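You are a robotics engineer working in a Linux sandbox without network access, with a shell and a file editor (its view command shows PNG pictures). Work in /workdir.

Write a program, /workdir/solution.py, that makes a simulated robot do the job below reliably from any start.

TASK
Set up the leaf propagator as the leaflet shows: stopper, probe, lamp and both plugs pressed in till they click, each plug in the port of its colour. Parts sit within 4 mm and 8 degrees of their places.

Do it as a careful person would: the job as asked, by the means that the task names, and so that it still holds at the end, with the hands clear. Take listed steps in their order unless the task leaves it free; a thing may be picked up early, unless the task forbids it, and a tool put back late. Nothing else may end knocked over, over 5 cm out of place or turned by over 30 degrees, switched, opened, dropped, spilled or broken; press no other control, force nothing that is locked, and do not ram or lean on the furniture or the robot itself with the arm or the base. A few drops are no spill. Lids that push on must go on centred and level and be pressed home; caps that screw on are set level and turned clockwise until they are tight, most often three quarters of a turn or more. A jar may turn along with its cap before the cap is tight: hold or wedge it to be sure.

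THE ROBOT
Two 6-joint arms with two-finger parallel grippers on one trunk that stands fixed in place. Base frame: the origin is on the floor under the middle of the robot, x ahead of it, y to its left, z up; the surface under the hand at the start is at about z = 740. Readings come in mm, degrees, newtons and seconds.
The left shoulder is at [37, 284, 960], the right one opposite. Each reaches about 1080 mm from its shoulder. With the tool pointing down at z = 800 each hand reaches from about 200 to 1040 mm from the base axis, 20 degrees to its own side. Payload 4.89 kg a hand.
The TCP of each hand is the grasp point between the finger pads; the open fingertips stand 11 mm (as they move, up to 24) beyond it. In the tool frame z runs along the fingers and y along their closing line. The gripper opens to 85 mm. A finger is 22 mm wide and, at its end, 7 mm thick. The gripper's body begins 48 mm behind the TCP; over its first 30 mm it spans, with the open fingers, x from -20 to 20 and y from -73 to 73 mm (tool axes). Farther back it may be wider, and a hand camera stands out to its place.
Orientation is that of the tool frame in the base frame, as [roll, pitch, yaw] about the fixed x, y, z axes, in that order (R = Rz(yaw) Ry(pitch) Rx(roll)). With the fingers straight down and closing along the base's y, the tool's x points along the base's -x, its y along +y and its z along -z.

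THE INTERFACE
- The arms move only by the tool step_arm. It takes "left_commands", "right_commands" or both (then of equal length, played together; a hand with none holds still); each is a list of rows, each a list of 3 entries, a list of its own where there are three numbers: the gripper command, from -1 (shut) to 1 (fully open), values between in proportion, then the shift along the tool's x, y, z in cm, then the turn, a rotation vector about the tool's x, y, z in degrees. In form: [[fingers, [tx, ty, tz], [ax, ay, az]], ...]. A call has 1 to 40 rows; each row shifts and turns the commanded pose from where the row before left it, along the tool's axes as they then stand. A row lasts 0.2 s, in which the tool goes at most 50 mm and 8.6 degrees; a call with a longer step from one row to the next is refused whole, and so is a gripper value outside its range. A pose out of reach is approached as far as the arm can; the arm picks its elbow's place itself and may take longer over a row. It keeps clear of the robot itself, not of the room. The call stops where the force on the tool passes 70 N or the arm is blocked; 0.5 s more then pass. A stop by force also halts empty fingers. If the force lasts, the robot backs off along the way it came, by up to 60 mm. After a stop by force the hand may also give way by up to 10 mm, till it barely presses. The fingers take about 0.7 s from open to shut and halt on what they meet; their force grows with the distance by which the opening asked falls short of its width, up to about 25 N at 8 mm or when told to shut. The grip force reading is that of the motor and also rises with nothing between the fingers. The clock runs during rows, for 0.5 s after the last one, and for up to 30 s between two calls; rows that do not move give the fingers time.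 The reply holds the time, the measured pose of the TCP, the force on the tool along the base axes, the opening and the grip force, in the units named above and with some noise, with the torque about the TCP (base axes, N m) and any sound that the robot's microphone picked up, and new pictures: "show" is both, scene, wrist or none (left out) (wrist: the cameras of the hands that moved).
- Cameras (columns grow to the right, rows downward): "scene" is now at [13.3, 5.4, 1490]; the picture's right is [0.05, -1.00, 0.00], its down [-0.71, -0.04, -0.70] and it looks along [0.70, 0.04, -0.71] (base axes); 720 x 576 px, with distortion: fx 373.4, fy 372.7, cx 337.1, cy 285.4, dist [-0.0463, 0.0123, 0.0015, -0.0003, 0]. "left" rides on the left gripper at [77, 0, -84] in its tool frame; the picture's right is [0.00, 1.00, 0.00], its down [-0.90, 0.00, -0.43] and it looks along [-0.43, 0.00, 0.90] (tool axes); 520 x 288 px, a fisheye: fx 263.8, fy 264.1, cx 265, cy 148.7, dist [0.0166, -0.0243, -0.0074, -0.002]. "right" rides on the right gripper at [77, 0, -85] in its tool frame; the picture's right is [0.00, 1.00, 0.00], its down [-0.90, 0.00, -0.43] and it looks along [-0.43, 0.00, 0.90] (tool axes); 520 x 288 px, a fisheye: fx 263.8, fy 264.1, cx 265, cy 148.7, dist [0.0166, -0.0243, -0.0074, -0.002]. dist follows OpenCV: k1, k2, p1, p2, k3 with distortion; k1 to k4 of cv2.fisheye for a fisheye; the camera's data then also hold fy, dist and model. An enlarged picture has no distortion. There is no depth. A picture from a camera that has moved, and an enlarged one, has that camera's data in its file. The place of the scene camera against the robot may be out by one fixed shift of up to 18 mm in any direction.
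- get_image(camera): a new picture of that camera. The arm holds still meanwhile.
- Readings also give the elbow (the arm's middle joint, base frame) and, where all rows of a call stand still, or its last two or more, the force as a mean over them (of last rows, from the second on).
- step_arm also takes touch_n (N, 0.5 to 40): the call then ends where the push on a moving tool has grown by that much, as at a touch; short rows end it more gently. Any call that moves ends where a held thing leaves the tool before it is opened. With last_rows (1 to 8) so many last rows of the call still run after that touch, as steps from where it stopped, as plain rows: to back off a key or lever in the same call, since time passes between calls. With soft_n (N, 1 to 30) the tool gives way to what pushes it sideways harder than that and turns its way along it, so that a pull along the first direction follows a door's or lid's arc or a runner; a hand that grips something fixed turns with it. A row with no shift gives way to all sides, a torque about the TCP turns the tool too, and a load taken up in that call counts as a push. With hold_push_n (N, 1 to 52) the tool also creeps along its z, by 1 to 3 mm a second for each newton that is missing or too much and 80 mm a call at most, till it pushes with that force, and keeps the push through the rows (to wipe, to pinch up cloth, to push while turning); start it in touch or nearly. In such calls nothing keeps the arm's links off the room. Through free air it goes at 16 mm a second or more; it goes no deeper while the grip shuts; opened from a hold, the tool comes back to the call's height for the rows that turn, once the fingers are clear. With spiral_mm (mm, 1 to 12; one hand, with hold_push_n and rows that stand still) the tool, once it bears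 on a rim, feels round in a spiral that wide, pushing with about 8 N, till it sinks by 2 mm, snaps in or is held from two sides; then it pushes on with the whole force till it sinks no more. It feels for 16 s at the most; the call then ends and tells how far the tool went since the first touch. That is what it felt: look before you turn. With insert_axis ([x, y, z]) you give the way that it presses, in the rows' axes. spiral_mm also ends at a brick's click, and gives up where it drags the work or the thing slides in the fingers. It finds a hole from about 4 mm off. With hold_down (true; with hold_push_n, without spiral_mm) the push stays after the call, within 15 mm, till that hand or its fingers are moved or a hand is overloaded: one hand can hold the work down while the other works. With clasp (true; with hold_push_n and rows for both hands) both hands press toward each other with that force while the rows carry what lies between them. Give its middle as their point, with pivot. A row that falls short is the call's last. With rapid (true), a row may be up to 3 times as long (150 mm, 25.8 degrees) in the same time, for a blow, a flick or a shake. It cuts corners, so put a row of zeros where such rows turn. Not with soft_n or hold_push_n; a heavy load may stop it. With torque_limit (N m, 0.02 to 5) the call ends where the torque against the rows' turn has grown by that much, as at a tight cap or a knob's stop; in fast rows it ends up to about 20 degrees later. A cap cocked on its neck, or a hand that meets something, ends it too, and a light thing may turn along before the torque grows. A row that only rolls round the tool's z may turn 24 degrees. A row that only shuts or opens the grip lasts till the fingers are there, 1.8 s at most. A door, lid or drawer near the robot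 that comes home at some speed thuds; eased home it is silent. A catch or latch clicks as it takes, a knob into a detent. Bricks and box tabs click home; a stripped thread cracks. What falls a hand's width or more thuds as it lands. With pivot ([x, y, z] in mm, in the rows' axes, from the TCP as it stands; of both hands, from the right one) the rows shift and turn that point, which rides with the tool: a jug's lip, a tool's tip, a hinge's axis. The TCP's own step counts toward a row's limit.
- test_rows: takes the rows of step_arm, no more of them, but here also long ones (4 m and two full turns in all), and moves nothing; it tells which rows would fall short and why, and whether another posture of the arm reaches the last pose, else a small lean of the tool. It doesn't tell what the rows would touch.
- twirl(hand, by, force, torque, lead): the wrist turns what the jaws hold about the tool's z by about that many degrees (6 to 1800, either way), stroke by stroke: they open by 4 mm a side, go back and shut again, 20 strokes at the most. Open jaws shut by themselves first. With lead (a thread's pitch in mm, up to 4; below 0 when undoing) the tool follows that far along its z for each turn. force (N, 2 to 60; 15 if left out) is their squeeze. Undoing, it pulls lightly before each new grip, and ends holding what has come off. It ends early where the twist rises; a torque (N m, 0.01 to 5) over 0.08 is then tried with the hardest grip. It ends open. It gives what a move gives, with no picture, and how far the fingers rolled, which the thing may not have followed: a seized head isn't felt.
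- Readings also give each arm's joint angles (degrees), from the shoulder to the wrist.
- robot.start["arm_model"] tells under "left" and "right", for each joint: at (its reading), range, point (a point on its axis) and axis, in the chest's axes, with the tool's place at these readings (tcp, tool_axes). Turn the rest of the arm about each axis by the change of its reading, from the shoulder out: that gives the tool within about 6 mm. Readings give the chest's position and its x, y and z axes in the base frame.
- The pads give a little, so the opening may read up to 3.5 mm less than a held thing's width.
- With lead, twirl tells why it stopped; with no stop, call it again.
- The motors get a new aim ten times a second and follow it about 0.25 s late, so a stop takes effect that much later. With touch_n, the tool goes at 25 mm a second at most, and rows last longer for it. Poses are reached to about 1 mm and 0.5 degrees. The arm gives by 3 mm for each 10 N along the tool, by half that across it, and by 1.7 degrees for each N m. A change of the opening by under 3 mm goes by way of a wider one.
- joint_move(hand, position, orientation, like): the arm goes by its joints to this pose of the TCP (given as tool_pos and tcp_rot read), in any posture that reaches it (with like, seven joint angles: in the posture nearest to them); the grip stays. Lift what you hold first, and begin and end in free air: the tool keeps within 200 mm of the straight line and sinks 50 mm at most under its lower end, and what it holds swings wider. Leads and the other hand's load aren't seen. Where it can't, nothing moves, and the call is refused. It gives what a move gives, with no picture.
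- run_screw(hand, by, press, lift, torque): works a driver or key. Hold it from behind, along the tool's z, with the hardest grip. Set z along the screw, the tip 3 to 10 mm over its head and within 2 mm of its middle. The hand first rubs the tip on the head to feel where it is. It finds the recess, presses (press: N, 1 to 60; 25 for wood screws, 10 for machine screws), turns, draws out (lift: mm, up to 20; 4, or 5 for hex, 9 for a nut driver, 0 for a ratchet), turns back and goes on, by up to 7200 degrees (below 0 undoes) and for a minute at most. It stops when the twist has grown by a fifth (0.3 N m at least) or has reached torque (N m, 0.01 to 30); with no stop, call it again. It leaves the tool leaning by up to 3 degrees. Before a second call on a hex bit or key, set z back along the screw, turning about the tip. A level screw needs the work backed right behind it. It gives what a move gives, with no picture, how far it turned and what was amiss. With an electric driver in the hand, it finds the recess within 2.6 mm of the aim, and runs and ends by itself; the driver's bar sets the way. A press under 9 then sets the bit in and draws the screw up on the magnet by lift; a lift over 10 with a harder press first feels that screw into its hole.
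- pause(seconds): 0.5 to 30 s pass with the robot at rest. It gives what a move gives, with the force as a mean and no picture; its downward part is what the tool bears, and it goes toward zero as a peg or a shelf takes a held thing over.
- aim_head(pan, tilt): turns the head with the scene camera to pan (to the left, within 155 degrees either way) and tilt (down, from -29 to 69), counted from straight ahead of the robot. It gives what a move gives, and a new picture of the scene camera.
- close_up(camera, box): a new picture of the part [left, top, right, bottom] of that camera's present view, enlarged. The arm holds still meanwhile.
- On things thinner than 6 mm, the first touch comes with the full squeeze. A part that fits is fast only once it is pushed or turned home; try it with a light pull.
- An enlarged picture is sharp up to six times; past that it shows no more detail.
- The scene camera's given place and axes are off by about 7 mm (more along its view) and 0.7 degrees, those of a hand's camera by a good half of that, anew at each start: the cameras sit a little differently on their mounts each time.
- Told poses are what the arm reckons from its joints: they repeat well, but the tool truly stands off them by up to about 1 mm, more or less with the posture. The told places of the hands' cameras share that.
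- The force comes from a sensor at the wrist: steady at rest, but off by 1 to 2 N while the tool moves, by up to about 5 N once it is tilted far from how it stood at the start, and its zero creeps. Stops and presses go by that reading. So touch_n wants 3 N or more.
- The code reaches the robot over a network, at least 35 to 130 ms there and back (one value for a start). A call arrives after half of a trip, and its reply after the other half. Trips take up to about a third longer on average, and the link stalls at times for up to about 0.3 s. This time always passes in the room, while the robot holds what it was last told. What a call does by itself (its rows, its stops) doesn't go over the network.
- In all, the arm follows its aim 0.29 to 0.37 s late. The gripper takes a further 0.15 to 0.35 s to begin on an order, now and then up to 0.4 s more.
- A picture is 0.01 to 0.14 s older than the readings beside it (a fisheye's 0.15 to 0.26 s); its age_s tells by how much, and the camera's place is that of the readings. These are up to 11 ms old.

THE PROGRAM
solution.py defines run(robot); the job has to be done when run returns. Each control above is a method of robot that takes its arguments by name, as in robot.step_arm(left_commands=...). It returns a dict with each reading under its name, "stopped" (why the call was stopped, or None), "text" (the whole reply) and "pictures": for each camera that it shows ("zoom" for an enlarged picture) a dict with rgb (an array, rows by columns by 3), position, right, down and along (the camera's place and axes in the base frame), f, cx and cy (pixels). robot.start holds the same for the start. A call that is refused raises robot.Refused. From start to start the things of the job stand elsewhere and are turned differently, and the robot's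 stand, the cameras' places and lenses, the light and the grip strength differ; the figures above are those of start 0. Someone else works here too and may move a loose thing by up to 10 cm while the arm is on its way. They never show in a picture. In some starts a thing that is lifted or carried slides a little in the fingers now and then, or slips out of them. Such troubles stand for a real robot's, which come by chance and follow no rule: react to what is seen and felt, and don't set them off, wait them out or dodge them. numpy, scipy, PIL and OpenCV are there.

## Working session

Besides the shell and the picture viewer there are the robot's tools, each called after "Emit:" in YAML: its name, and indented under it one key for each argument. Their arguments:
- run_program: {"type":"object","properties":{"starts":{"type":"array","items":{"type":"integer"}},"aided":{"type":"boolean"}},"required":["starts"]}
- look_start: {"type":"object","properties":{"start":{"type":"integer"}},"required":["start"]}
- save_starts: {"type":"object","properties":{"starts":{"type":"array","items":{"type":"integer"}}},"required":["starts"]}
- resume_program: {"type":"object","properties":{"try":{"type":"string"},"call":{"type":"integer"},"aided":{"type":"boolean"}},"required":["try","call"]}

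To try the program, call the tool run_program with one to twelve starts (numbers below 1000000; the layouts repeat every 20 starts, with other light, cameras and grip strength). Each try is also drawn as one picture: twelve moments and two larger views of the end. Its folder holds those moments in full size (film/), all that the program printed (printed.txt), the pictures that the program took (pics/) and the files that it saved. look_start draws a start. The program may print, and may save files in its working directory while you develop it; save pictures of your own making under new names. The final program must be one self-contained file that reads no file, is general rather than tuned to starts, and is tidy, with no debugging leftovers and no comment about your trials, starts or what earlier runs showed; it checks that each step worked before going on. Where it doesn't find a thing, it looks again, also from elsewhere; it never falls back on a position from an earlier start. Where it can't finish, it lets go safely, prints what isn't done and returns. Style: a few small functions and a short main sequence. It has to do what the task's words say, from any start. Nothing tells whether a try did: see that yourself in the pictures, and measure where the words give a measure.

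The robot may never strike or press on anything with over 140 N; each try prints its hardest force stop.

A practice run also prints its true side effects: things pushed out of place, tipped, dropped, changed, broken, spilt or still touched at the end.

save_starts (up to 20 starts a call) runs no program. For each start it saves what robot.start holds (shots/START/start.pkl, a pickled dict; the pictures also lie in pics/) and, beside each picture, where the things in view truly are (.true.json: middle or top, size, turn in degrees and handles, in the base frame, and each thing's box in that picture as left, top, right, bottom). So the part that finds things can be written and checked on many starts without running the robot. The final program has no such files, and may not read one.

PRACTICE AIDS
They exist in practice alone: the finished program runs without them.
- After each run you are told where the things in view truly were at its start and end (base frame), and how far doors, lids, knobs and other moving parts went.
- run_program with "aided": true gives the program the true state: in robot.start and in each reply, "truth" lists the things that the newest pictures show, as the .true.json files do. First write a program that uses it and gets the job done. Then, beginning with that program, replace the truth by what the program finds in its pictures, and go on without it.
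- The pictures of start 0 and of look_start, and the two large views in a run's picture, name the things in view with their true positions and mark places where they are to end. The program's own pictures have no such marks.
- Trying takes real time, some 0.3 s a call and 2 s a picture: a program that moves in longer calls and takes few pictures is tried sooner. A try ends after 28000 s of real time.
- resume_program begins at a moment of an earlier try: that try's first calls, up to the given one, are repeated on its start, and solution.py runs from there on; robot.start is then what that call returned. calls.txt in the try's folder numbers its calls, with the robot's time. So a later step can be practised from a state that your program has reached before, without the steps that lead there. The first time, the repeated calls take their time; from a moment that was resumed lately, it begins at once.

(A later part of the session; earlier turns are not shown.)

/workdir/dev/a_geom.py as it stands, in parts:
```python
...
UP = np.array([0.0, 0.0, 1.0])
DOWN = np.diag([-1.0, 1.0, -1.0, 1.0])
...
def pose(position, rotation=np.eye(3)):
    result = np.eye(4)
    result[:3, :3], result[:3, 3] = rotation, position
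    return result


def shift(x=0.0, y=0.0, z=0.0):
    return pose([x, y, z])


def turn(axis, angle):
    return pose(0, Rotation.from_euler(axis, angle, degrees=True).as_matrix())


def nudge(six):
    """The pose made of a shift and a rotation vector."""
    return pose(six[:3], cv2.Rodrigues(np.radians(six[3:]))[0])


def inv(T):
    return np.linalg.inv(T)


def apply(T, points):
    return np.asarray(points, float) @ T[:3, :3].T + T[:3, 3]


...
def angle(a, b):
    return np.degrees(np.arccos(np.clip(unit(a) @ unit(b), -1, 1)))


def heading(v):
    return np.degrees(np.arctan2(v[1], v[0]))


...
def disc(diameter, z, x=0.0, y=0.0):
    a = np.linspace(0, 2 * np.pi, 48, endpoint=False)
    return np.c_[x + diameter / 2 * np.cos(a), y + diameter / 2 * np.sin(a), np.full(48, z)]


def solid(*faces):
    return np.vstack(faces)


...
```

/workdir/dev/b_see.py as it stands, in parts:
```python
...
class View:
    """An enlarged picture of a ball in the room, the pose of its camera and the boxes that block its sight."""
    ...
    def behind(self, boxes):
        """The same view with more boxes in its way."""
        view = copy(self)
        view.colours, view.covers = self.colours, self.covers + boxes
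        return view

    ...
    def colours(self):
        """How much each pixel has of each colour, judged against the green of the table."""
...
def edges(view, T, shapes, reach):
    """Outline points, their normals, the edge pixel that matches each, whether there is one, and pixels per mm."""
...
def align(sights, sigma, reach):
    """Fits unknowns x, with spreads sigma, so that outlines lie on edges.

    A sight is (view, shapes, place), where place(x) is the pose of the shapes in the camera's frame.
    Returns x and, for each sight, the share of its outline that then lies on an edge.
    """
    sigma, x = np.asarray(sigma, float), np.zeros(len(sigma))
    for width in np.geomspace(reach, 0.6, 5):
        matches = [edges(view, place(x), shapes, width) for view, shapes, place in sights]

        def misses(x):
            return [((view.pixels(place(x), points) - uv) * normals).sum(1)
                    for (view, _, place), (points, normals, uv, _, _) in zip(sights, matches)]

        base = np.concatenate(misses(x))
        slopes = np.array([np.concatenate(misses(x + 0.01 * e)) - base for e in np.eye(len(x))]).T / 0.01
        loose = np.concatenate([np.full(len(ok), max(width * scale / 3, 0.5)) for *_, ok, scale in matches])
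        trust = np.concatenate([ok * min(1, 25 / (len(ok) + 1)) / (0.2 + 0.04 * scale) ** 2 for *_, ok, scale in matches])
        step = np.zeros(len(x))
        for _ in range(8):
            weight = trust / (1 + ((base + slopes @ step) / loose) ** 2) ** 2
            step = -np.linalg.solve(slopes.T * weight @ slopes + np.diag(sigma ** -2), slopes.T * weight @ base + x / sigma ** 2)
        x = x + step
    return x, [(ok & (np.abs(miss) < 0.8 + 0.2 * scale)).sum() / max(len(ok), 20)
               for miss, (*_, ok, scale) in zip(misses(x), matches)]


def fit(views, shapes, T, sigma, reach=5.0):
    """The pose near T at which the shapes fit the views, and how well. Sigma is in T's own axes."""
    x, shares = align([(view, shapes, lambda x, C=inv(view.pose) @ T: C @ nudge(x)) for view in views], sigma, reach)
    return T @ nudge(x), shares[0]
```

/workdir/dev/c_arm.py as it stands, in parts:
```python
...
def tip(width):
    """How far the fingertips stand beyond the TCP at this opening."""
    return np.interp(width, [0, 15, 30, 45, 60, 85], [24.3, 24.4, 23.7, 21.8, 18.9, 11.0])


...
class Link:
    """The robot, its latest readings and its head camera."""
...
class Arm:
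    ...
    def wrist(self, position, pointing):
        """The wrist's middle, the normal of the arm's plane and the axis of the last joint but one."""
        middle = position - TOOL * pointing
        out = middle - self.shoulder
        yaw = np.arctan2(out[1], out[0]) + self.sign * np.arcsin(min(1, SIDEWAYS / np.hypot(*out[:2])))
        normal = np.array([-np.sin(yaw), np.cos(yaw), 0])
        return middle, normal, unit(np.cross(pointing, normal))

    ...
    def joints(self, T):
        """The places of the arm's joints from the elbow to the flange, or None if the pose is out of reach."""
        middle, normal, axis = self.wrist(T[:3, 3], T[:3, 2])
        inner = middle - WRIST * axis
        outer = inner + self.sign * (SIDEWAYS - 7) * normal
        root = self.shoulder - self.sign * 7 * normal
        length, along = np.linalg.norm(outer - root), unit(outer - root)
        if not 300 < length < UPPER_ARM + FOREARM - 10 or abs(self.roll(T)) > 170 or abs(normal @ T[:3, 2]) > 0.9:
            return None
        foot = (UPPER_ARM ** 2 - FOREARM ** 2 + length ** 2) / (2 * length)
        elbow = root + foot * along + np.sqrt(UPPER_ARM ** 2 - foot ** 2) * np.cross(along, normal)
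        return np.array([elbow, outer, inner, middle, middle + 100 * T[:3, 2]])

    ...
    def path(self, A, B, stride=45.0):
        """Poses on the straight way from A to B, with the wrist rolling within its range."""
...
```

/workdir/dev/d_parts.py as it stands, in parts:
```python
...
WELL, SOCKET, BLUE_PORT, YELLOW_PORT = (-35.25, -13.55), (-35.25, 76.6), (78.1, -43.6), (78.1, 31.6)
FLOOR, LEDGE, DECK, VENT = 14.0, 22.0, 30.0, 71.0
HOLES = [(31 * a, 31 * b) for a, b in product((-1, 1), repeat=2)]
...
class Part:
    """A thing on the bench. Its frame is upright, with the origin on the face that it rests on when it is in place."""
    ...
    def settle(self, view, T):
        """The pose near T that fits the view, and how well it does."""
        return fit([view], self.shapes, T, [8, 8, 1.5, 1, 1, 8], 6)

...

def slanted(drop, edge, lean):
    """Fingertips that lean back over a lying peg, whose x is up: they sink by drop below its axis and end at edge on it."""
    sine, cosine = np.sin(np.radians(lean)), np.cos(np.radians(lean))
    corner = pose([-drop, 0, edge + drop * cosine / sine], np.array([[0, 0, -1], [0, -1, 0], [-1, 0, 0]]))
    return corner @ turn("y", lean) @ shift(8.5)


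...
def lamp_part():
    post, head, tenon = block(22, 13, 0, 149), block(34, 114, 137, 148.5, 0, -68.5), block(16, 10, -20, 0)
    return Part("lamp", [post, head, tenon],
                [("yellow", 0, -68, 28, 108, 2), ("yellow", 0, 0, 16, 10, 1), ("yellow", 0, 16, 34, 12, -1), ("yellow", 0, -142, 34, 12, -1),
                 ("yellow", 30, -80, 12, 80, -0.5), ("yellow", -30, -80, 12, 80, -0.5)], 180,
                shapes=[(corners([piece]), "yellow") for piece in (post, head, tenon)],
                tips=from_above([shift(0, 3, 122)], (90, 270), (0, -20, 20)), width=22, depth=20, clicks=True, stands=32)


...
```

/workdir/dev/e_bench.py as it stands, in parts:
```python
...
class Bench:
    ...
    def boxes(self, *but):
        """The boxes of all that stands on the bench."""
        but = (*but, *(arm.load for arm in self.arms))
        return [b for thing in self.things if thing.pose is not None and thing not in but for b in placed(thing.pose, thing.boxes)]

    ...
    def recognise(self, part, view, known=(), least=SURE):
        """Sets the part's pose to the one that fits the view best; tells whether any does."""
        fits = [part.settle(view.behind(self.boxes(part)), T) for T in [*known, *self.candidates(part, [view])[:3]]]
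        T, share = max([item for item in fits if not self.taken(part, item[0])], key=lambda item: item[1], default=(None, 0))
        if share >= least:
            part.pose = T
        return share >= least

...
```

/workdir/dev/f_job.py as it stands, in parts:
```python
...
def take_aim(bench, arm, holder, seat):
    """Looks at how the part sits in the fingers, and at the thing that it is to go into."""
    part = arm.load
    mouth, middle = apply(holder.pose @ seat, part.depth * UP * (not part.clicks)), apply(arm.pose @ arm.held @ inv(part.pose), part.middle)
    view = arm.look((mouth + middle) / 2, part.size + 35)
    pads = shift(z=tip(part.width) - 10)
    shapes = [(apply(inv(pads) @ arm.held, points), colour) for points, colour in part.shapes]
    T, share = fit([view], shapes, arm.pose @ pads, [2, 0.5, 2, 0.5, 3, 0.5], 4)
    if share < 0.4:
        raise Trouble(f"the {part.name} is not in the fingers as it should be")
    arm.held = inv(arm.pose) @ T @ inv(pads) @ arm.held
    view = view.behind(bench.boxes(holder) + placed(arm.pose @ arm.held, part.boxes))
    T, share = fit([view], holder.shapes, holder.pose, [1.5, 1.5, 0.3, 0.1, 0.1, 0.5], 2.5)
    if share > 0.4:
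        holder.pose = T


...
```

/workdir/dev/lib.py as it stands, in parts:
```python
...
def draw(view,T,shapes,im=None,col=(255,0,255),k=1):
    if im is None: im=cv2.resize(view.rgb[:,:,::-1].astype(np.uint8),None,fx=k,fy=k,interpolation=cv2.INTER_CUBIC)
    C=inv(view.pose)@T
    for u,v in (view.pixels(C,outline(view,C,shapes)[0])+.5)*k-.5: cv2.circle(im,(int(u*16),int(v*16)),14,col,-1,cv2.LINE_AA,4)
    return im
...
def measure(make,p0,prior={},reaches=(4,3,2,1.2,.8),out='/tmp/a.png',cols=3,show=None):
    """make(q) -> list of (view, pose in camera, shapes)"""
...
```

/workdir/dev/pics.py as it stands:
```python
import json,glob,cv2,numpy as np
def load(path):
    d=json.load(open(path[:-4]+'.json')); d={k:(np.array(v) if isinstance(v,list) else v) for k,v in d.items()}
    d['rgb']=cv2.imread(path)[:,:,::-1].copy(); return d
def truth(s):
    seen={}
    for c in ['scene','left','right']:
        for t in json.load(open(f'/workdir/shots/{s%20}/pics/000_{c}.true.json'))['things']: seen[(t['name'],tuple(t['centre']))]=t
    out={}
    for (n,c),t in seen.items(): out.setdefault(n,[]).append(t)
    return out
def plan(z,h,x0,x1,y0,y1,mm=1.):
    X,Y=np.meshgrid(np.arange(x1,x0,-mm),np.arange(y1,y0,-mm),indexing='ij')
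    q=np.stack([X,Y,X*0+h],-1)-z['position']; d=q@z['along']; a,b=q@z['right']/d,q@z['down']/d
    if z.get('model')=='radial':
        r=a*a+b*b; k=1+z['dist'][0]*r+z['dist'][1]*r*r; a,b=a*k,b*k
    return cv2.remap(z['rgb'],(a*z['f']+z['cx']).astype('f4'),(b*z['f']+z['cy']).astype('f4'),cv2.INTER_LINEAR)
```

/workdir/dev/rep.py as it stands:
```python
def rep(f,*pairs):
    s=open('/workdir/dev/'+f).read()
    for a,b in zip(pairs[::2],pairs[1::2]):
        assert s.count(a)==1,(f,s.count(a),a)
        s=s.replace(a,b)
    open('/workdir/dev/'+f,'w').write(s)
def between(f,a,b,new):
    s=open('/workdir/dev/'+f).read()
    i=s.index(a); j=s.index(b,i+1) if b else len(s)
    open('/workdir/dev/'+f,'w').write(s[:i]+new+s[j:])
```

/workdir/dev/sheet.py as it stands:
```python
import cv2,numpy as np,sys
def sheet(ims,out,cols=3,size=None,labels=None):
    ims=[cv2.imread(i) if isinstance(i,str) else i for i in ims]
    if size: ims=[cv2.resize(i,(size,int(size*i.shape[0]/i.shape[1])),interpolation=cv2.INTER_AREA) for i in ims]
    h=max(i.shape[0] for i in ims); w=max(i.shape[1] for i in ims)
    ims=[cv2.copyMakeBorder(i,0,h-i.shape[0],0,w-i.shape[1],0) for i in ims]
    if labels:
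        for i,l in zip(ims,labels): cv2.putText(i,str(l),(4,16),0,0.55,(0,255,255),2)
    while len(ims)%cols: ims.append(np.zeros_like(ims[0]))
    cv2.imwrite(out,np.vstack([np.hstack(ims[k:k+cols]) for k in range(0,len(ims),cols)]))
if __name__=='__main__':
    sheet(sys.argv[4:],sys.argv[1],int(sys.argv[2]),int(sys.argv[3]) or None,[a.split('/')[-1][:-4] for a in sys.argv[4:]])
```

```bash
cd /workdir/runs/011_start13; sed 's/[a-z]* joints allow a turn[^]]*\]//' printed.txt | grep -v 'w 85.[0-9] | *$' | cut -c1-250 | head -90; wc -l ../../dev/[a-z]_*.py
```

```text
[17 64s] calibrated right [-2.2  2.9 -3.6] [598.3  36.1 739.9] yaw -89.8 tilt 0.0 true [598.0, 35.0, 755.0] yaw -90.0 tilt 0 err [ 0.3  1.1 -0.1]
[20 71s] see lamp False 0.07 [ 593.8 -146.8  771.9] yaw 89.8 tilt 0.0 true [670.0, -147.0, 835.0] yaw -94.0 tilt 2 err [-16.7   0.    1.4]
[22 74s] see lamp True 0.43 [ 728.5 -150.   772.4] yaw -91.0 tilt 1.1 true [670.0, -147.0, 835.0] yaw -94.0 tilt 2 err [-2.2 -2.3  0.7]
[24 77s] see lamp False 0.30 [ 728.5 -150.   772.4] yaw -91.0 tilt 1.1 true [670.0, -147.0, 835.0] yaw -94.0 tilt 2 err [-2.2 -2.3  0.7]
[30 86s] see lamp False 0.03 [ 727.5 -155.   772. ] yaw -93.0 tilt 0.0 true [670.0, -147.0, 835.0] yaw -94.0 tilt 2 err [-1.9 -4.8  1.5]
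[32 89s] see lamp True 0.38 [ 726.3 -150.5  772.6] yaw -92.0 tilt 0.8 true [670.0, -147.0, 835.0] yaw -94.0 tilt 2 err [-3.6 -2.2  1.7]
[34 92s] see lamp False 0.35 [ 726.3 -150.5  772.6] yaw -92.0 tilt 0.8 true [670.0, -147.0, 835.0] yaw -94.0 tilt 2 err [-3.6 -2.2  1.7]
[44 114s] see lamp False 0.06 [ 591.9 -146.6  772. ] yaw 90.0 tilt 0.0 true [670.0, -147.0, 835.0] yaw -94.0 tilt 2 err [-18.6   0.4   1.5]
[46 117s] see lamp True 0.31 [ 726.5 -149.   772.3] yaw -85.0 tilt 0.7 true [670.0, -147.0, 835.0] yaw -94.0 tilt 2 err [-3.2 -6.6  1.4]
[48 120s] see lamp False 0.17 [ 726.5 -149.   772.3] yaw -85.0 tilt 0.7 true [670.0, -147.0, 835.0] yaw -94.0 tilt 2 err [-3.2 -6.6  1.4]
[51 125s] see lamp False 0.06 [ 594.9 -148.4  772. ] yaw 90.0 tilt 0.0 true [670.0, -147.0, 835.0] yaw -94.0 tilt 2 err [-15.6  -1.4   1.5]
[53 128s] see lamp True 0.33 [ 725.  -147.7  772.6] yaw -82.3 tilt 0.1 true [670.0, -147.0, 835.0] yaw -94.0 tilt 2 err [-4.  -8.4  2.1]
[55 131s] see lamp False 0.15 [ 725.  -147.7  772.6] yaw -82.3 tilt 0.1 true [670.0, -147.0, 835.0] yaw -94.0 tilt 2 err [-4.  -8.4  2.1]
[61 143s] see lamp False 0.02 [ 574.8 -172.7  772. ] yaw 108.0 tilt 0.0 true [670.0, -147.0, 835.0] yaw -94.0 tilt 2 err [-38.6  -7.3   1.5]
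[63 148s] see lamp True 0.47 [ 727.3 -148.5  773.2] yaw -89.8 tilt 1.2 true [670.0, -147.0, 835.0] yaw -94.0 tilt 2 err [-3.3 -2.6  1.7]
[65 152s] see lamp False 0.28 [ 727.3 -148.5  773.2] yaw -89.8 tilt 1.2 true [670.0, -147.0, 835.0] yaw -94.0 tilt 2 err [-3.3 -2.6  1.7]
[71 164s] see lamp False 0.03 [ 662.3 -140.4  772. ] yaw 75.0 tilt 0.0 true [670.0, -147.0, 835.0] yaw -94.0 tilt 2 err [49.7 -8.8  1.5]
[73 168s] see lamp False 0.05 [ 662.3 -140.4  772. ] yaw 75.0 tilt 0.0 true [670.0, -147.0, 835.0] yaw -94.0 tilt 2 err [49.7 -8.8  1.5]
[81 186s] see lamp False 0.00 [527.5  27.1 772. ] yaw 48.0 tilt 0.0 true [670.0, -147.0, 835.0] yaw -94.0 tilt 2 err [-98.3 134.3   1.5]
[83 190s] see lamp False 0.00 [527.5  27.1 772. ] yaw 48.0 tilt 0.0 true [670.0, -147.0, 835.0] yaw -94.0 tilt 2 err [-98.3 134.3   1.5]
[91 210s] see lamp False 0.00 [630.2  25.4 772. ] yaw 45.0 tilt 0.0 true [670.0, -147.0, 835.0] yaw -94.0 tilt 2 err [  2.2 130.3   1.5]
[93 214s] see lamp True 0.76 [ 734.4 -152.4  769.9] yaw -94.0 tilt 2.9 true [670.0, -147.0, 835.0] yaw -94.0 tilt 2 err [ 1.9 -0.9 -3.7]
[95 219s] see lamp True 0.77 [ 734.4 -152.3  769.7] yaw -93.9 tilt 2.9 true [670.0, -147.0, 835.0] yaw -94.0 tilt 2 err [ 1.9 -0.9 -3.8]
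[99 228s] see stopper False 0.12 [818.7 361.1 819.8] yaw -88.9 tilt 88.3 true [726.0, -382.0, 774.0] yaw -94.0 tilt 0 err [ 92.7 745.6  45.9]
[101 231s] see stopper False 0.11 [818.7 361.1 819.8] yaw -88.9 tilt 88.3 true [726.0, -382.0, 774.0] yaw -94.0 tilt 0 err [ 92.7 745.6  45.9]
[113 251s] see stopper True 0.92 [ 727.3 -381.6  771. ] yaw 0.2 tilt 7.9 true [726.0, -382.0, 774.0] yaw -94.0 tilt 0 err [ 1.   0.5 -0.5]
[116 257s] see probe True 0.84 [ 633.4 -370.7  749.5] yaw 7.8 tilt 77.5 true [629.0, -372.0, 748.0] yaw -97.0 tilt 78 err [-0.4  0.7  2.6]
[119 262s] see blue plug True 0.97 [ 694.9 -339.   772.5] yaw -180.0 tilt 1.7 true [695.0, -340.0, 779.0] yaw -89.0 tilt 0 err [-0.3  1.  -0. ]
[122 268s] see yellow plug True 0.93 [ 704.1 -218.9  772.3] yaw 175.0 tilt 1.4 true [704.0, -220.0, 779.0] yaw -94.0 tilt 0 err [-0.   1.  -0.2]
[132 292s] calibrated left [ 0.1 -1.   0.1] [598.1  36.3 739.1] yaw -90.0 tilt 0.0 true [598.0, 35.0, 755.0] yaw -90.0 tilt 0 err [ 0.1  1.3 -0.9]
[135 302s] see grid True 1.00 [677.4 231.4 739.5] yaw 86.2 tilt 0.4 true [678.0, 230.0, 750.0] yaw 176.0 tilt 0 err [-0.5  1.4 -0.5]
[135 303s] plan grid left roll -1 lean 15 (180,)
[137 308s] left 1  [673.7 231.2 845.9] F [-1.   0.1 -0.3] w 60.4 | 
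[139 311s] see grid True 1.00 [677.8 231.2 739.4] yaw 86.2 tilt 0.5 true [678.0, 230.0, 750.0] yaw 176.0 tilt 0 err [-0.2  1.1 -0.6]
[140 313s] left 2  [668.9 231.1 827.5] F [-0.9  0.1  0.2] w 43.2 | 
[141 314s] left 1  [668.9 231.2 827.5] F [-0.5 -0.2 -0.1] w 43.2 | 
[142 318s] left 8 {'touch_n': 6} [653.6 232.2 769.4] F [-0.1  0.2  0.2] w 43.2 | 
[143 320s] left 1  [653.7 232.3 769.3] F [-0.3  0.7  1.1] w 23.6 | 
[144 324s] left 7  [653.6 232.1 815.4] F [-1.   0.1 -0.7] w 23.6 | 
[145 326s] left 2  [653.2 232.5 858.3] F [-0.7  0.3 -0.9] w 23.6 | 
[146 329s] left 6  [559.6  71.8 858.1] F [-0.8  0.4 -1. ] w 23.6 | 
[147 331s] left 2  [559.8  71.4 829. ] F [-0.8 -0.1 -0.5] w 23.6 | 
[148 333s] left 2  [559.7  71.6 813.3] F [-1.  -0.4 -0.3] w 23.6 | 
[150 336s] aim grid 0.92 held moved [ 0.1  0.1 -0.2] [ 0.2 -0.2  0.2] holder moved [ 0.1 -0.3  0.7] true [584.0, 71.0, 794.0] yaw 180.0 tilt 1 err [0.5 0.7 0. ] | holder true [598.0, 35.0, 755.0] yaw -90.0 tilt 0 err [ 0.3  1.  -0.3]
[151 337s] left 2  [559.9  71.5 803.9] F [-0.9 -0.3 -0.2] w 23.6 | 
[152 342s] left 13 {'touch_n': 4} [560.   70.6 781.4] F [-0.6 -0.2  0.8] w 23.6 |  stopped in row 13 (left hand): the force on the tool changed by as much as was asked; the commanded pose now lies on the row's line, as far along as the tool got
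[153 344s] left 1  [560.   70.5 781.5] F [-0.7 -0.3  0.6] w 35.6 | 
[154 346s] left 6  [572.6  70.7 829.2] F [-0.8 -0.3 -0.1] w 35.6 | 
[158 354s] see grid True 1.00 [584.3  71.2 751.6] yaw 89.9 tilt 0.4 true [584.0, 70.0, 762.0] yaw 180.0 tilt 0 err [ 0.3  1.2 -0.4]
[161 359s] see cell True 1.00 [354.8 359.5 740.4] yaw 77.9 tilt 0.1 true [355.0, 359.0, 765.0] yaw 168.0 tilt 0 err [-0.2  0.4 -0.6]
[161 360s] plan cell right roll -18 lean 0 (0,)
cell: no clear way for the right hand
[165 370s] see cell True 0.99 [354.8 359.4 740.3] yaw 77.9 tilt 0.2 true [355.0, 359.0, 765.0] yaw 168.0 tilt 0 err [-0.1  0.4 -0.7]
[165 371s] plan cell right roll -18 lean 0 (0,)
cell: no clear way for the right hand
[169 383s] see cell True 0.99 [354.9 359.5 740.6] yaw 78.0 tilt 0.3 true [355.0, 359.0, 765.0] yaw 168.0 tilt 0 err [ 0.   0.6 -0.4]
[169 384s] plan cell right roll -18 lean 0 (0,)
cell: no clear way for the right hand
Stopped: the cell could not be put in its place
Not done: cell, cell, cell, cell, dome, stopper, probe, lamp, blue plug, yellow plug
[170 389s] end
  116 ../../dev/a_geom.py
  186 ../../dev/b_see.py
  171 ../../dev/c_arm.py
  172 ../../dev/d_parts.py
  171 ../../dev/e_bench.py
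  160 ../../dev/f_job.py
  976 total
```

```bash
cd /workdir/runs/011_start13; python - <<'E'
import sys; sys.path.insert(0,'../../dev')
from sheet import sheet
sheet([f'd{n:03d}.jpg' for n in (20,22,24,95,113,116,119,122,139,150,158,161)],'/tmp/a.png',4,400)
E
```

```text
(no output)
```

View /tmp/a.png

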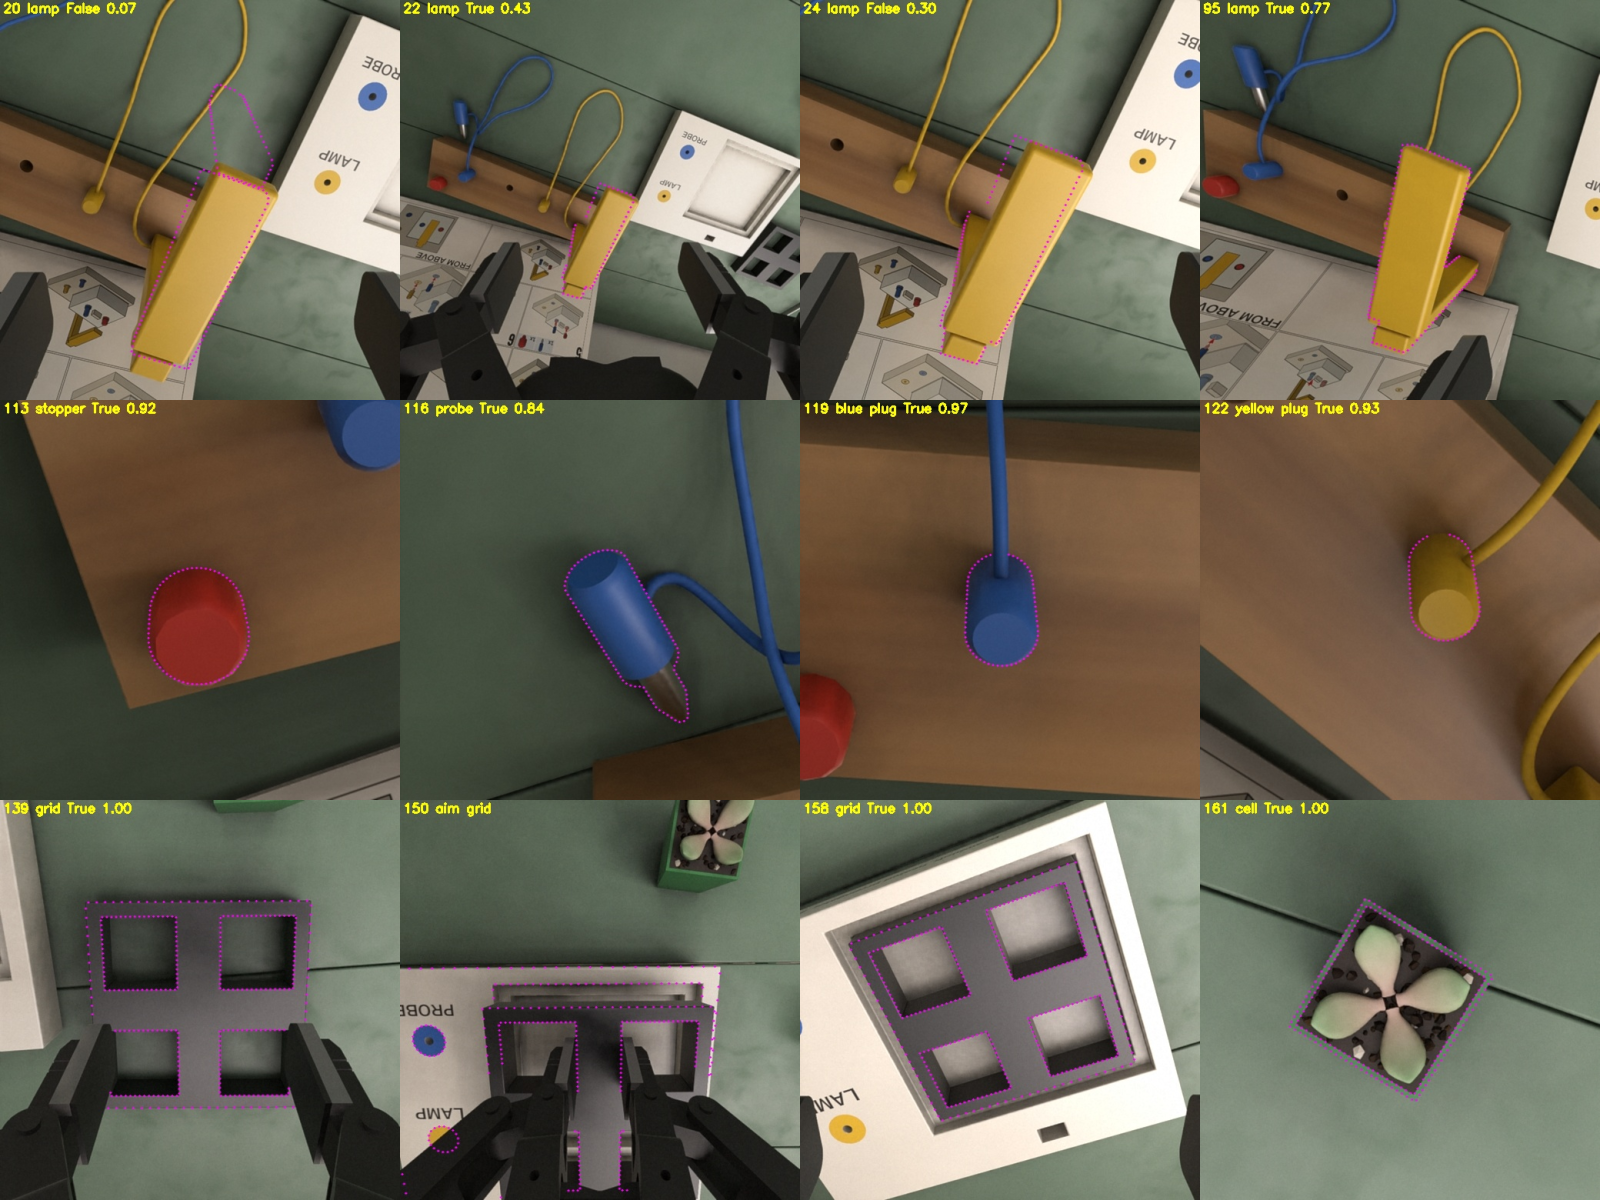

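```bash
cd /workdir/dev; cat >> lib.py <<'E'
class Rob:
    def __init__(s,k=0): s.start=pickle.load(open(f'/workdir/shots/{k}/start.pkl','rb'))
def load(run,n):
    f=glob.glob(f'/workdir/runs/{run}*/v{n:03d}.pkl')[0]; d=pickle.load(open(f,'rb'))
    v=View(d,d['pose'],d['centre'],d['radius'],d['covers']); b=Bench(Rob())
    for t,T in zip(b.things,d['poses']): t.pose=T
    for a,(T,m,w,h,k) in zip(b.arms,d['arms']):
        a.mount,a.held,a.load=m,h,(b.things[k] if k else None)
        b.link.state={**b.link.state,a.side+'_tool_pos':T[:3,3],a.side+'_tcp_rot':Rotation.from_matrix(T[:3,:3]).as_euler('xyz',degrees=True),a.side+'_grip_width':w}
    return v,b,b.things[d['part']],d
def show(T): return f"{T[:3,3]} yaw {heading(T[:,0]):.1f} tilt {angle(T[:3,2],UP):.1f}"
E
python - <<'E'
from rep import *
rep('b_see.py','''def fit(views, shapes, T, sigma, reach=5.0):
    """The pose near T at which the shapes fit the views, and how well. Sigma is in T's own axes."""
    x, shares = align([(view, shapes, lambda x, C=inv(view.pose) @ T: C @ nudge(x)) for view in views], sigma, reach)
    return T @ nudge(x), shares[0]
''','''def fit(view, shapes, T, sigma, reach, pivot=np.eye(4)):
    """The pose near T at which the shapes fit the view, and how well. Sigma holds for the pivot, a pose in T's frame."""
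    near, back = inv(view.pose) @ T @ pivot, inv(pivot)
    x, shares = align([(view, shapes, lambda x: near @ nudge(x) @ back)], sigma, reach)
    return T @ pivot @ nudge(x) @ back, shares[0]
''',"np.geomspace(reach, 0.6, 5)","np.geomspace(reach, 0.6, 3 + int(np.log2(reach + 1)))","/ (0.2 + 0.04 * scale) ** 2","/ (0.3 + 0.15 * scale) ** 2")
s=open('d_parts.py').read().replace('fit([view], ','fit(view, '); open('d_parts.py','w').write(s)
s=open('e_bench.py').read().replace('fit([view], ','fit(view, '); open('e_bench.py','w').write(s)
s=open('f_job.py').read().replace('fit([view], ','fit(view, '); open('f_job.py','w').write(s)
rep('d_parts.py','FLOOR, LEDGE, DECK, VENT = 14.0','FLOOR, LEDGE, DECK, VENT = 12.0','''def slanted(''','''class Lamp(Part):
    """From above its two ends look much alike, and it leans in a loose hole."""

    def guesses(self, view, bench, count=1):
        _, T = super().guesses(view, bench)[0]
        return [self.settle(view, either)[::-1] for either in (T, T @ shift(y=-122) @ turn("z", 180))]

    def settle(self, view, T):
        return fit(view, self.shapes, T, [10, 10, 2, 2, 1.5, 8], 16, shift(0, -60, 140))


def slanted(''','return Part("lamp"','return Lamp("lamp"')
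rep('f_job.py','''    pads = shift(z=tip(part.width) - 10)
    shapes = [(apply(inv(pads) @ arm.held, points), colour) for points, colour in part.shapes]
    T, share = fit(view, shapes, arm.pose @ pads, [2, 0.5, 2, 0.5, 3, 0.5], 4)
''','''    T, share = fit(view, part.shapes, arm.pose @ arm.held, [2, 0.5, 2, 0.5, 3, 0.5], 4, inv(arm.held) @ shift(z=tip(part.width) - 10))
''','arm.held = inv(arm.pose) @ T @ inv(pads) @ arm.held','arm.held = inv(arm.pose) @ T')
E
cat > t5.py <<'E'
from lib import *
import time
for n in (20,22,24,30,32,44,46,51,53,61,63,71,93,95):
    v,b,p,d=load('011',n); t=time.time(); ok=b.recognise(p,v,[p.pose]); print(n,ok,show(p.pose),round(p.settle(v.behind(b.boxes(p)),p.pose)[1],2),f'{time.time()-t:.1f}s')
v,b,p,d=load('011',113); v=v.behind(b.boxes(p))
measure(lambda q:[(v,inv(v.pose)@shift(q.x,q.y,772),[(solid(disc(q.d0,0),disc(q.d,q.l-q.c),disc(q.d-2*q.c,q.l)),'red'),(disc(q.d-2*q.c,q.l),'any')])],dict(x=726.5,y=-381,d0=19,d=19,l=16,c=1),out='/tmp/1.png',cols=1)
ims=['/tmp/1.png']
for n,c in((119,'blue'),(122,'yellow')):
    v,b,p,d=load('011',n); b.recognise(p,v,[p.pose])
    measure(lambda q:[(v,inv(v.pose)@shift(q.x,q.y,772),[(solid(disc(q.d,0),disc(q.d,q.l-q.c),disc(q.d-2*q.c,q.l)),c),(disc(q.d-2*q.c,q.l),'any')])],dict(x=p.pose[0,3],y=p.pose[1,3],d=14,l=26,c=1),out=f'/tmp/{n}.png',cols=1,reaches=(1,.6)); ims.append(f'/tmp/{n}.png')
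sheet(ims,'/tmp/a.png',3)
E
python t5.py
cat a_geom.py b_see.py c_arm.py > ../solution.py; cat >> ../solution.py <<'E'
def run(robot):
    link=Link(robot); a=Arm(link,'left')
    for x,y,z in [(400,360,770),(355,359,770),(320,380,770),(290,400,770),(260,420,770),(355,359,880),(320,380,880),(290,400,880),(320,380,1000)]:
        T=shift(x,y,z)@DOWN; m=inv(a.pose)@T
        r=robot.test_rows(left_commands=[[1,(m[:3,3]/10).tolist(),[0,0,0]]])
        mid,n,ax=a.wrist(T[:3,3],T[:3,2]); L=np.linalg.norm(mid-100*ax+134*n-a.shoulder)
        print(x,y,z,round(L),[k for k in r if k!='text'],r['text'][:330])
E
```

```text
20 False [ 593.76 -146.75  771.93] yaw 89.8 tilt 0.0 0.17 0.9s
22 True [ 727.54 -149.78  772.73] yaw -94.7 tilt 1.1 0.57 1.3s
24 False [ 728.52 -149.97  772.38] yaw -91.0 tilt 1.1 0.29 0.9s
30 False [ 727.49 -154.96  772.  ] yaw -93.0 tilt 0.0 0.42 0.9s
32 False [ 727.49 -154.96  772.  ] yaw -93.0 tilt 0.0 0.52 1.3s
44 False [ 591.93 -146.59  772.  ] yaw 90.0 tilt 0.0 0.18 0.9s
46 False [ 591.93 -146.59  772.  ] yaw 90.0 tilt 0.0 0.24 1.3s
51 False [ 594.91 -148.44  772.  ] yaw 90.0 tilt 0.0 0.18 0.8s
53 False [ 594.91 -148.44  772.  ] yaw 90.0 tilt 0.0 0.22 1.3s
61 False [ 574.78 -172.72  772.  ] yaw 108.0 tilt 0.0 0.14 0.9s
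63 False [ 574.78 -172.72  772.  ] yaw 108.0 tilt 0.0 0.16 1.3s
71 False [ 662.26 -140.37  772.  ] yaw 75.0 tilt 0.0 0.02 1.0s
93 True [ 730.56 -151.    772.7 ] yaw -94.6 tilt 1.8 0.72 0.8s
95 True [ 735.13 -152.55  769.74] yaw -93.8 tilt 3.1 0.76 0.5sTraceback (most recent call last):
  File "/workdir/dev/t5.py", line 6, in <module>
    measure(lambda q:[(v,inv(v.pose)@shift(q.x,q.y,772),[(solid(disc(q.d0,0),disc(q.d,q.l-q.c),disc(q.d-2*q.c,q.l)),'red'),(disc(q.d-2*q.c,q.l),'any')])],dict(x=726.5,y=-381,d0=19,d=19,l=16,c=1),out='/tmp/1.png',cols=1)
    ~~~~~~~^^^^^^^^^^^^^^^^^^^^^^^^^^^^^^^^^^^^^^^^^^^^^^^^^^^^^^^^^^^^^^^^^^^^^^^^^^^^^^^^^^^^^^^^^^^^^^^^^^^^^^^^^^^^^^^^^^^^^^^^^^^^^^^^^^^^^^^^^^^^^^^^^^^^^^^^^^^^^^^^^^^^^^^^^^^^^^^^^^^^^^^^^^^^^^^^^^^^^^^^^^^^^^^^
  File "/workdir/dev/lib.py", line 27, in measure
    r=least_squares(f,p,loss='cauchy',f_scale=max(reach/2,.6),max_nfev=15); p=r.x
      ^^^^^^^^^^^^^
NameError: name 'least_squares' is not defined
```

View /tmp/a.png

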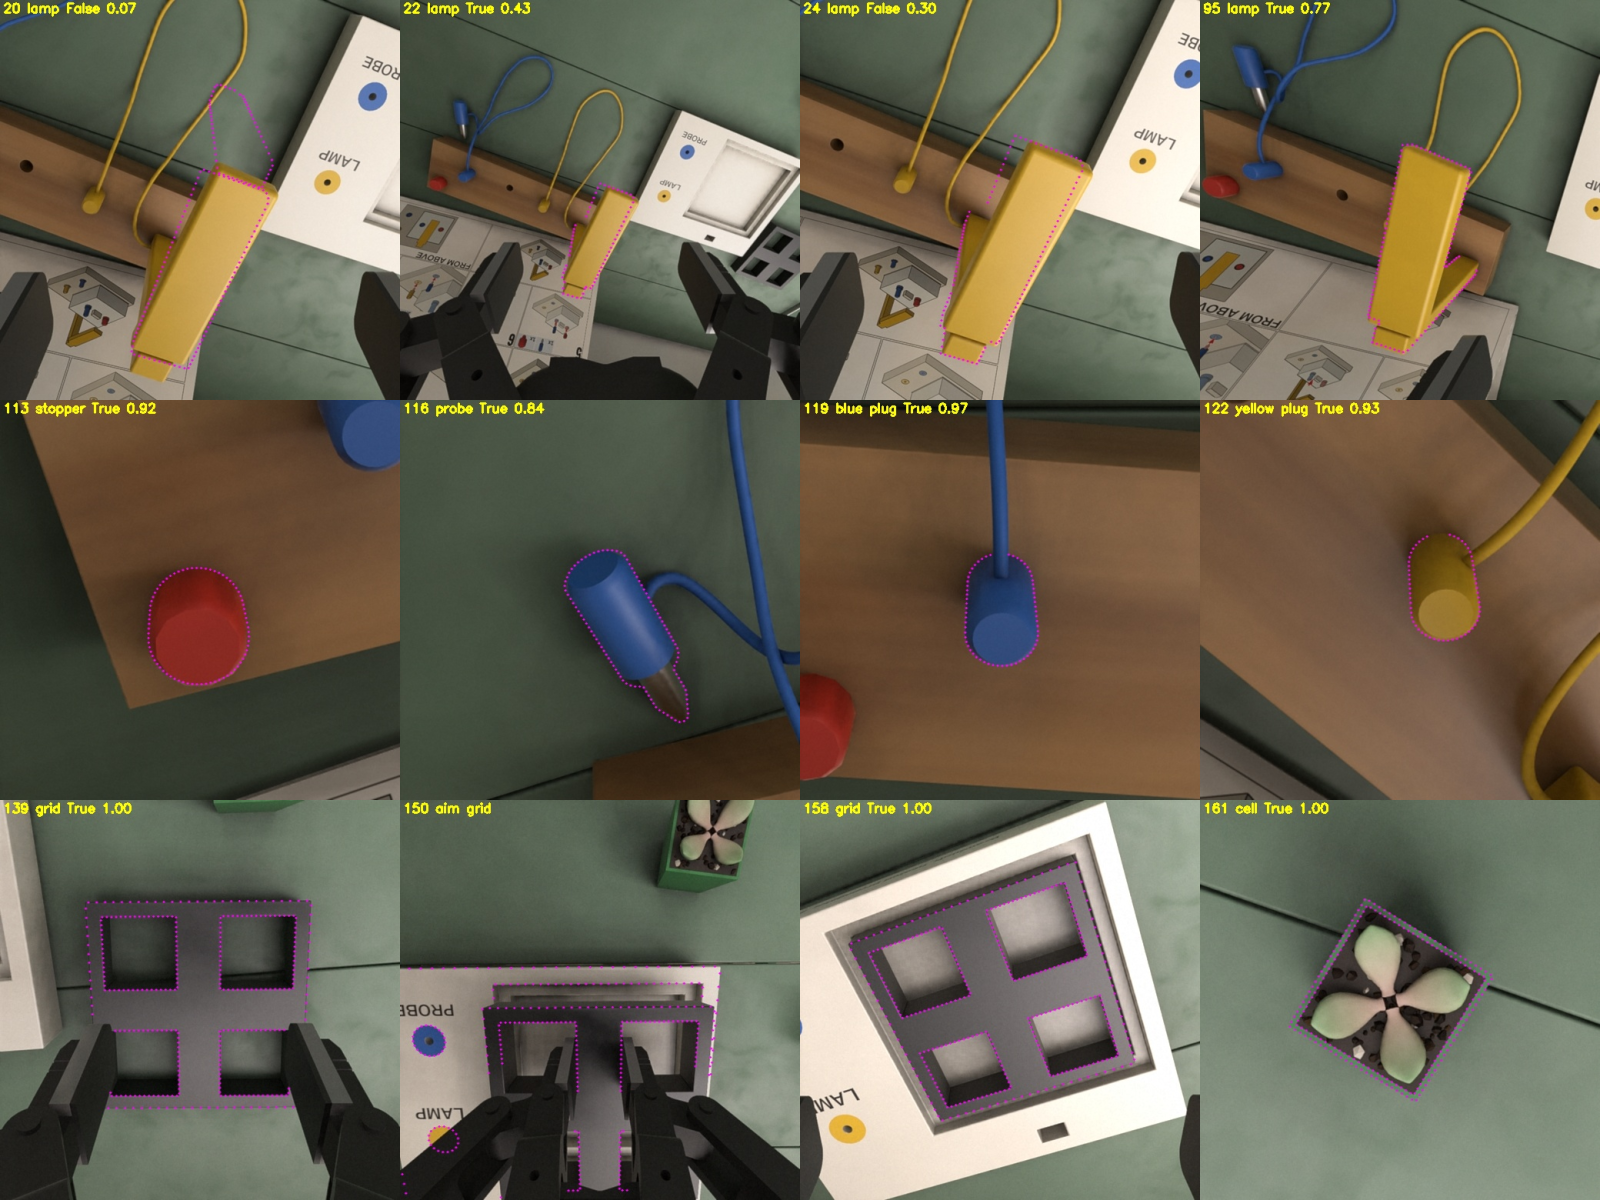

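Emit:
run_program:
  starts: [13]
  aided: true

```text
start 13: the program ran to its end; ended at 1 s after 9 calls; force stops 0; side effects: none; picture: runs/012_start13/film.png
truly, at the start (base frame, mm): cell grid middle [678.0, 230.0, 750.0], turned 176.0 degrees; leaf cutting cell middle [641.0, 423.0, 765.0], turned -16.0 degrees; leaf cutting cell middle [560.0, 265.0, 765.0], turned 88.0 degrees; leaf cutting cell middle [355.0, 359.0, 765.0], turned 168.0 degrees; leaf cutting cell middle [438.0, 130.0, 765.0], turned -7.0 degrees; clear dome middle [850.0, 413.0, 780.0], turned 69.0 degrees; vent stopper middle [726.0, -382.0, 774.0], turned -94.0 degrees; blue probe middle [629.0, -372.0, 748.0], turned -97.0 degrees; grow lamp middle [670.0, -147.0, 835.0], turned -94.0 degrees; yellow plug middle [704.0, -220.0, 779.0], turned -94.0 degrees; blue plug middle [695.0, -340.0, 779.0], turned -89.0 degrees; probe lead middle [590.0, -317.0, 757.0]; parts block middle [713.0, -263.0, 756.0], turned -94.0 degrees; propagator leaflet middle [883.0, -297.0, 873.0], turned -88.0 degrees; propagator base middle [598.0, 35.0, 755.0], turned -90.0 degrees; lamp lead middle [617.0, -186.0, 755.0]
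truly, at the end (base frame, mm): cell grid middle [678.0, 230.0, 750.0], turned 176.0 degrees; leaf cutting cell middle [641.0, 423.0, 765.0], turned -16.0 degrees; leaf cutting cell middle [560.0, 265.0, 765.0], turned 88.0 degrees; leaf cutting cell middle [355.0, 359.0, 765.0], turned 168.0 degrees; leaf cutting cell middle [438.0, 130.0, 765.0], turned -7.0 degrees; clear dome middle [850.0, 413.0, 780.0], turned 69.0 degrees; vent stopper middle [726.0, -382.0, 774.0], turned -94.0 degrees; blue probe middle [629.0, -372.0, 748.0], turned -97.0 degrees; grow lamp middle [670.0, -147.0, 835.0], turned -94.0 degrees; yellow plug middle [704.0, -220.0, 779.0], turned -94.0 degrees; blue plug middle [695.0, -340.0, 779.0], turned -89.0 degrees; probe lead middle [590.0, -317.0, 757.0]; parts block middle [713.0, -263.0, 756.0], turned -94.0 degrees; propagator leaflet middle [883.0, -297.0, 873.0], turned -88.0 degrees; propagator base middle [598.0, 35.0, 755.0], turned -90.0 degrees; lamp lead middle [617.0, -186.0, 755.0]
400 360 770 224 ['stopped', 'every row is in reach', 'truth', 'pictures'] every row is in reach
355 359 770 178 ['stopped', 'every row is in reach', 'truth', 'pictures'] every row is in reach
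320 380 770 137 ['stopped', 'left hand would fall short', 'truth', 'pictures'] left hand would fall short: row 1 (row 1: the arm would meet the robot's body; short by 12.0 mm and 0.0 degrees; no clear posture reaches the last pose from here; it does with the tool turned by [-11.0, 11.0, 0.0] degrees about the base axes)
290 400 770 102 ['stopped', 'left hand would fall short', 'truth', 'pictures'] left hand would fall short: row 1 (row 1: the arm would meet the robot's body; short by 50.0 mm and 0.0 degrees; another posture of the arm reaches the last pose)
260 420 770 71 ['stopped', 'left hand would fall short', 'truth', 'pictures'] left hand would fall short: row 1 (row 1: the arm would meet the robot's body; short by 79.0 mm and 0.0 degrees; another posture of the arm reaches the last pose)
355 359 880 235 ['stopped', 'every row is in reach', 'truth', 'pictures'] every row is in reach
320 380 880 206 ['stopped', 'every row is in reach', 'truth', 'pictures'] every row is in reach
290 400 880 184 ['stopped', 'every row is in reach', 'truth', 'pictures'] every row is in reach
320 380 1000 309 ['stopped', 'every row is in reach', 'truth', 'pictures'] every row is in reach
```

```bash
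cd /workdir/dev; sed -i 's/^from sheet import sheet/from sheet import sheet\nfrom scipy.optimize import least_squares/' lib.py; sed -i 's/if not 300 < length/if not 175 < length/' c_arm.py
cat > t6.py <<'E'
from lib import *
ims=[]
for n in (24,44,61):
    v,b,p,d=load('011',n); v=v.behind(b.boxes(p))
    T=shift(732,-151.5,772)@turn('z',-94)@turn('x',2.2)
    ims+=[draw(v,T,p.shapes),cv2.cvtColor((v.colours['yellow']*255).astype('u1'),cv2.COLOR_GRAY2BGR)]
    T2,s=p.settle(v,T); print(show(T2),s); im=draw(v,T2,p.shapes)
    pts,nn,uv,ok,sc=edges(v,inv(v.pose)@T2,p.shapes,3)
    for u in uv[ok]: cv2.circle(im,tuple(u.astype(int)),1,(0,255,0),-1)
    ims.append(im)
sheet(ims,'/tmp/a.png',3,480)
E
python t6.py
```

```text
[ 732.31 -153.86  771.88] yaw -95.7 tilt 2.4 0.3063063063063063
[ 731.76 -153.49  771.83] yaw -95.7 tilt 2.2 0.3181818181818182
[ 727.65 -147.73  769.55] yaw -95.1 tilt 1.7 0.3142857142857143
```

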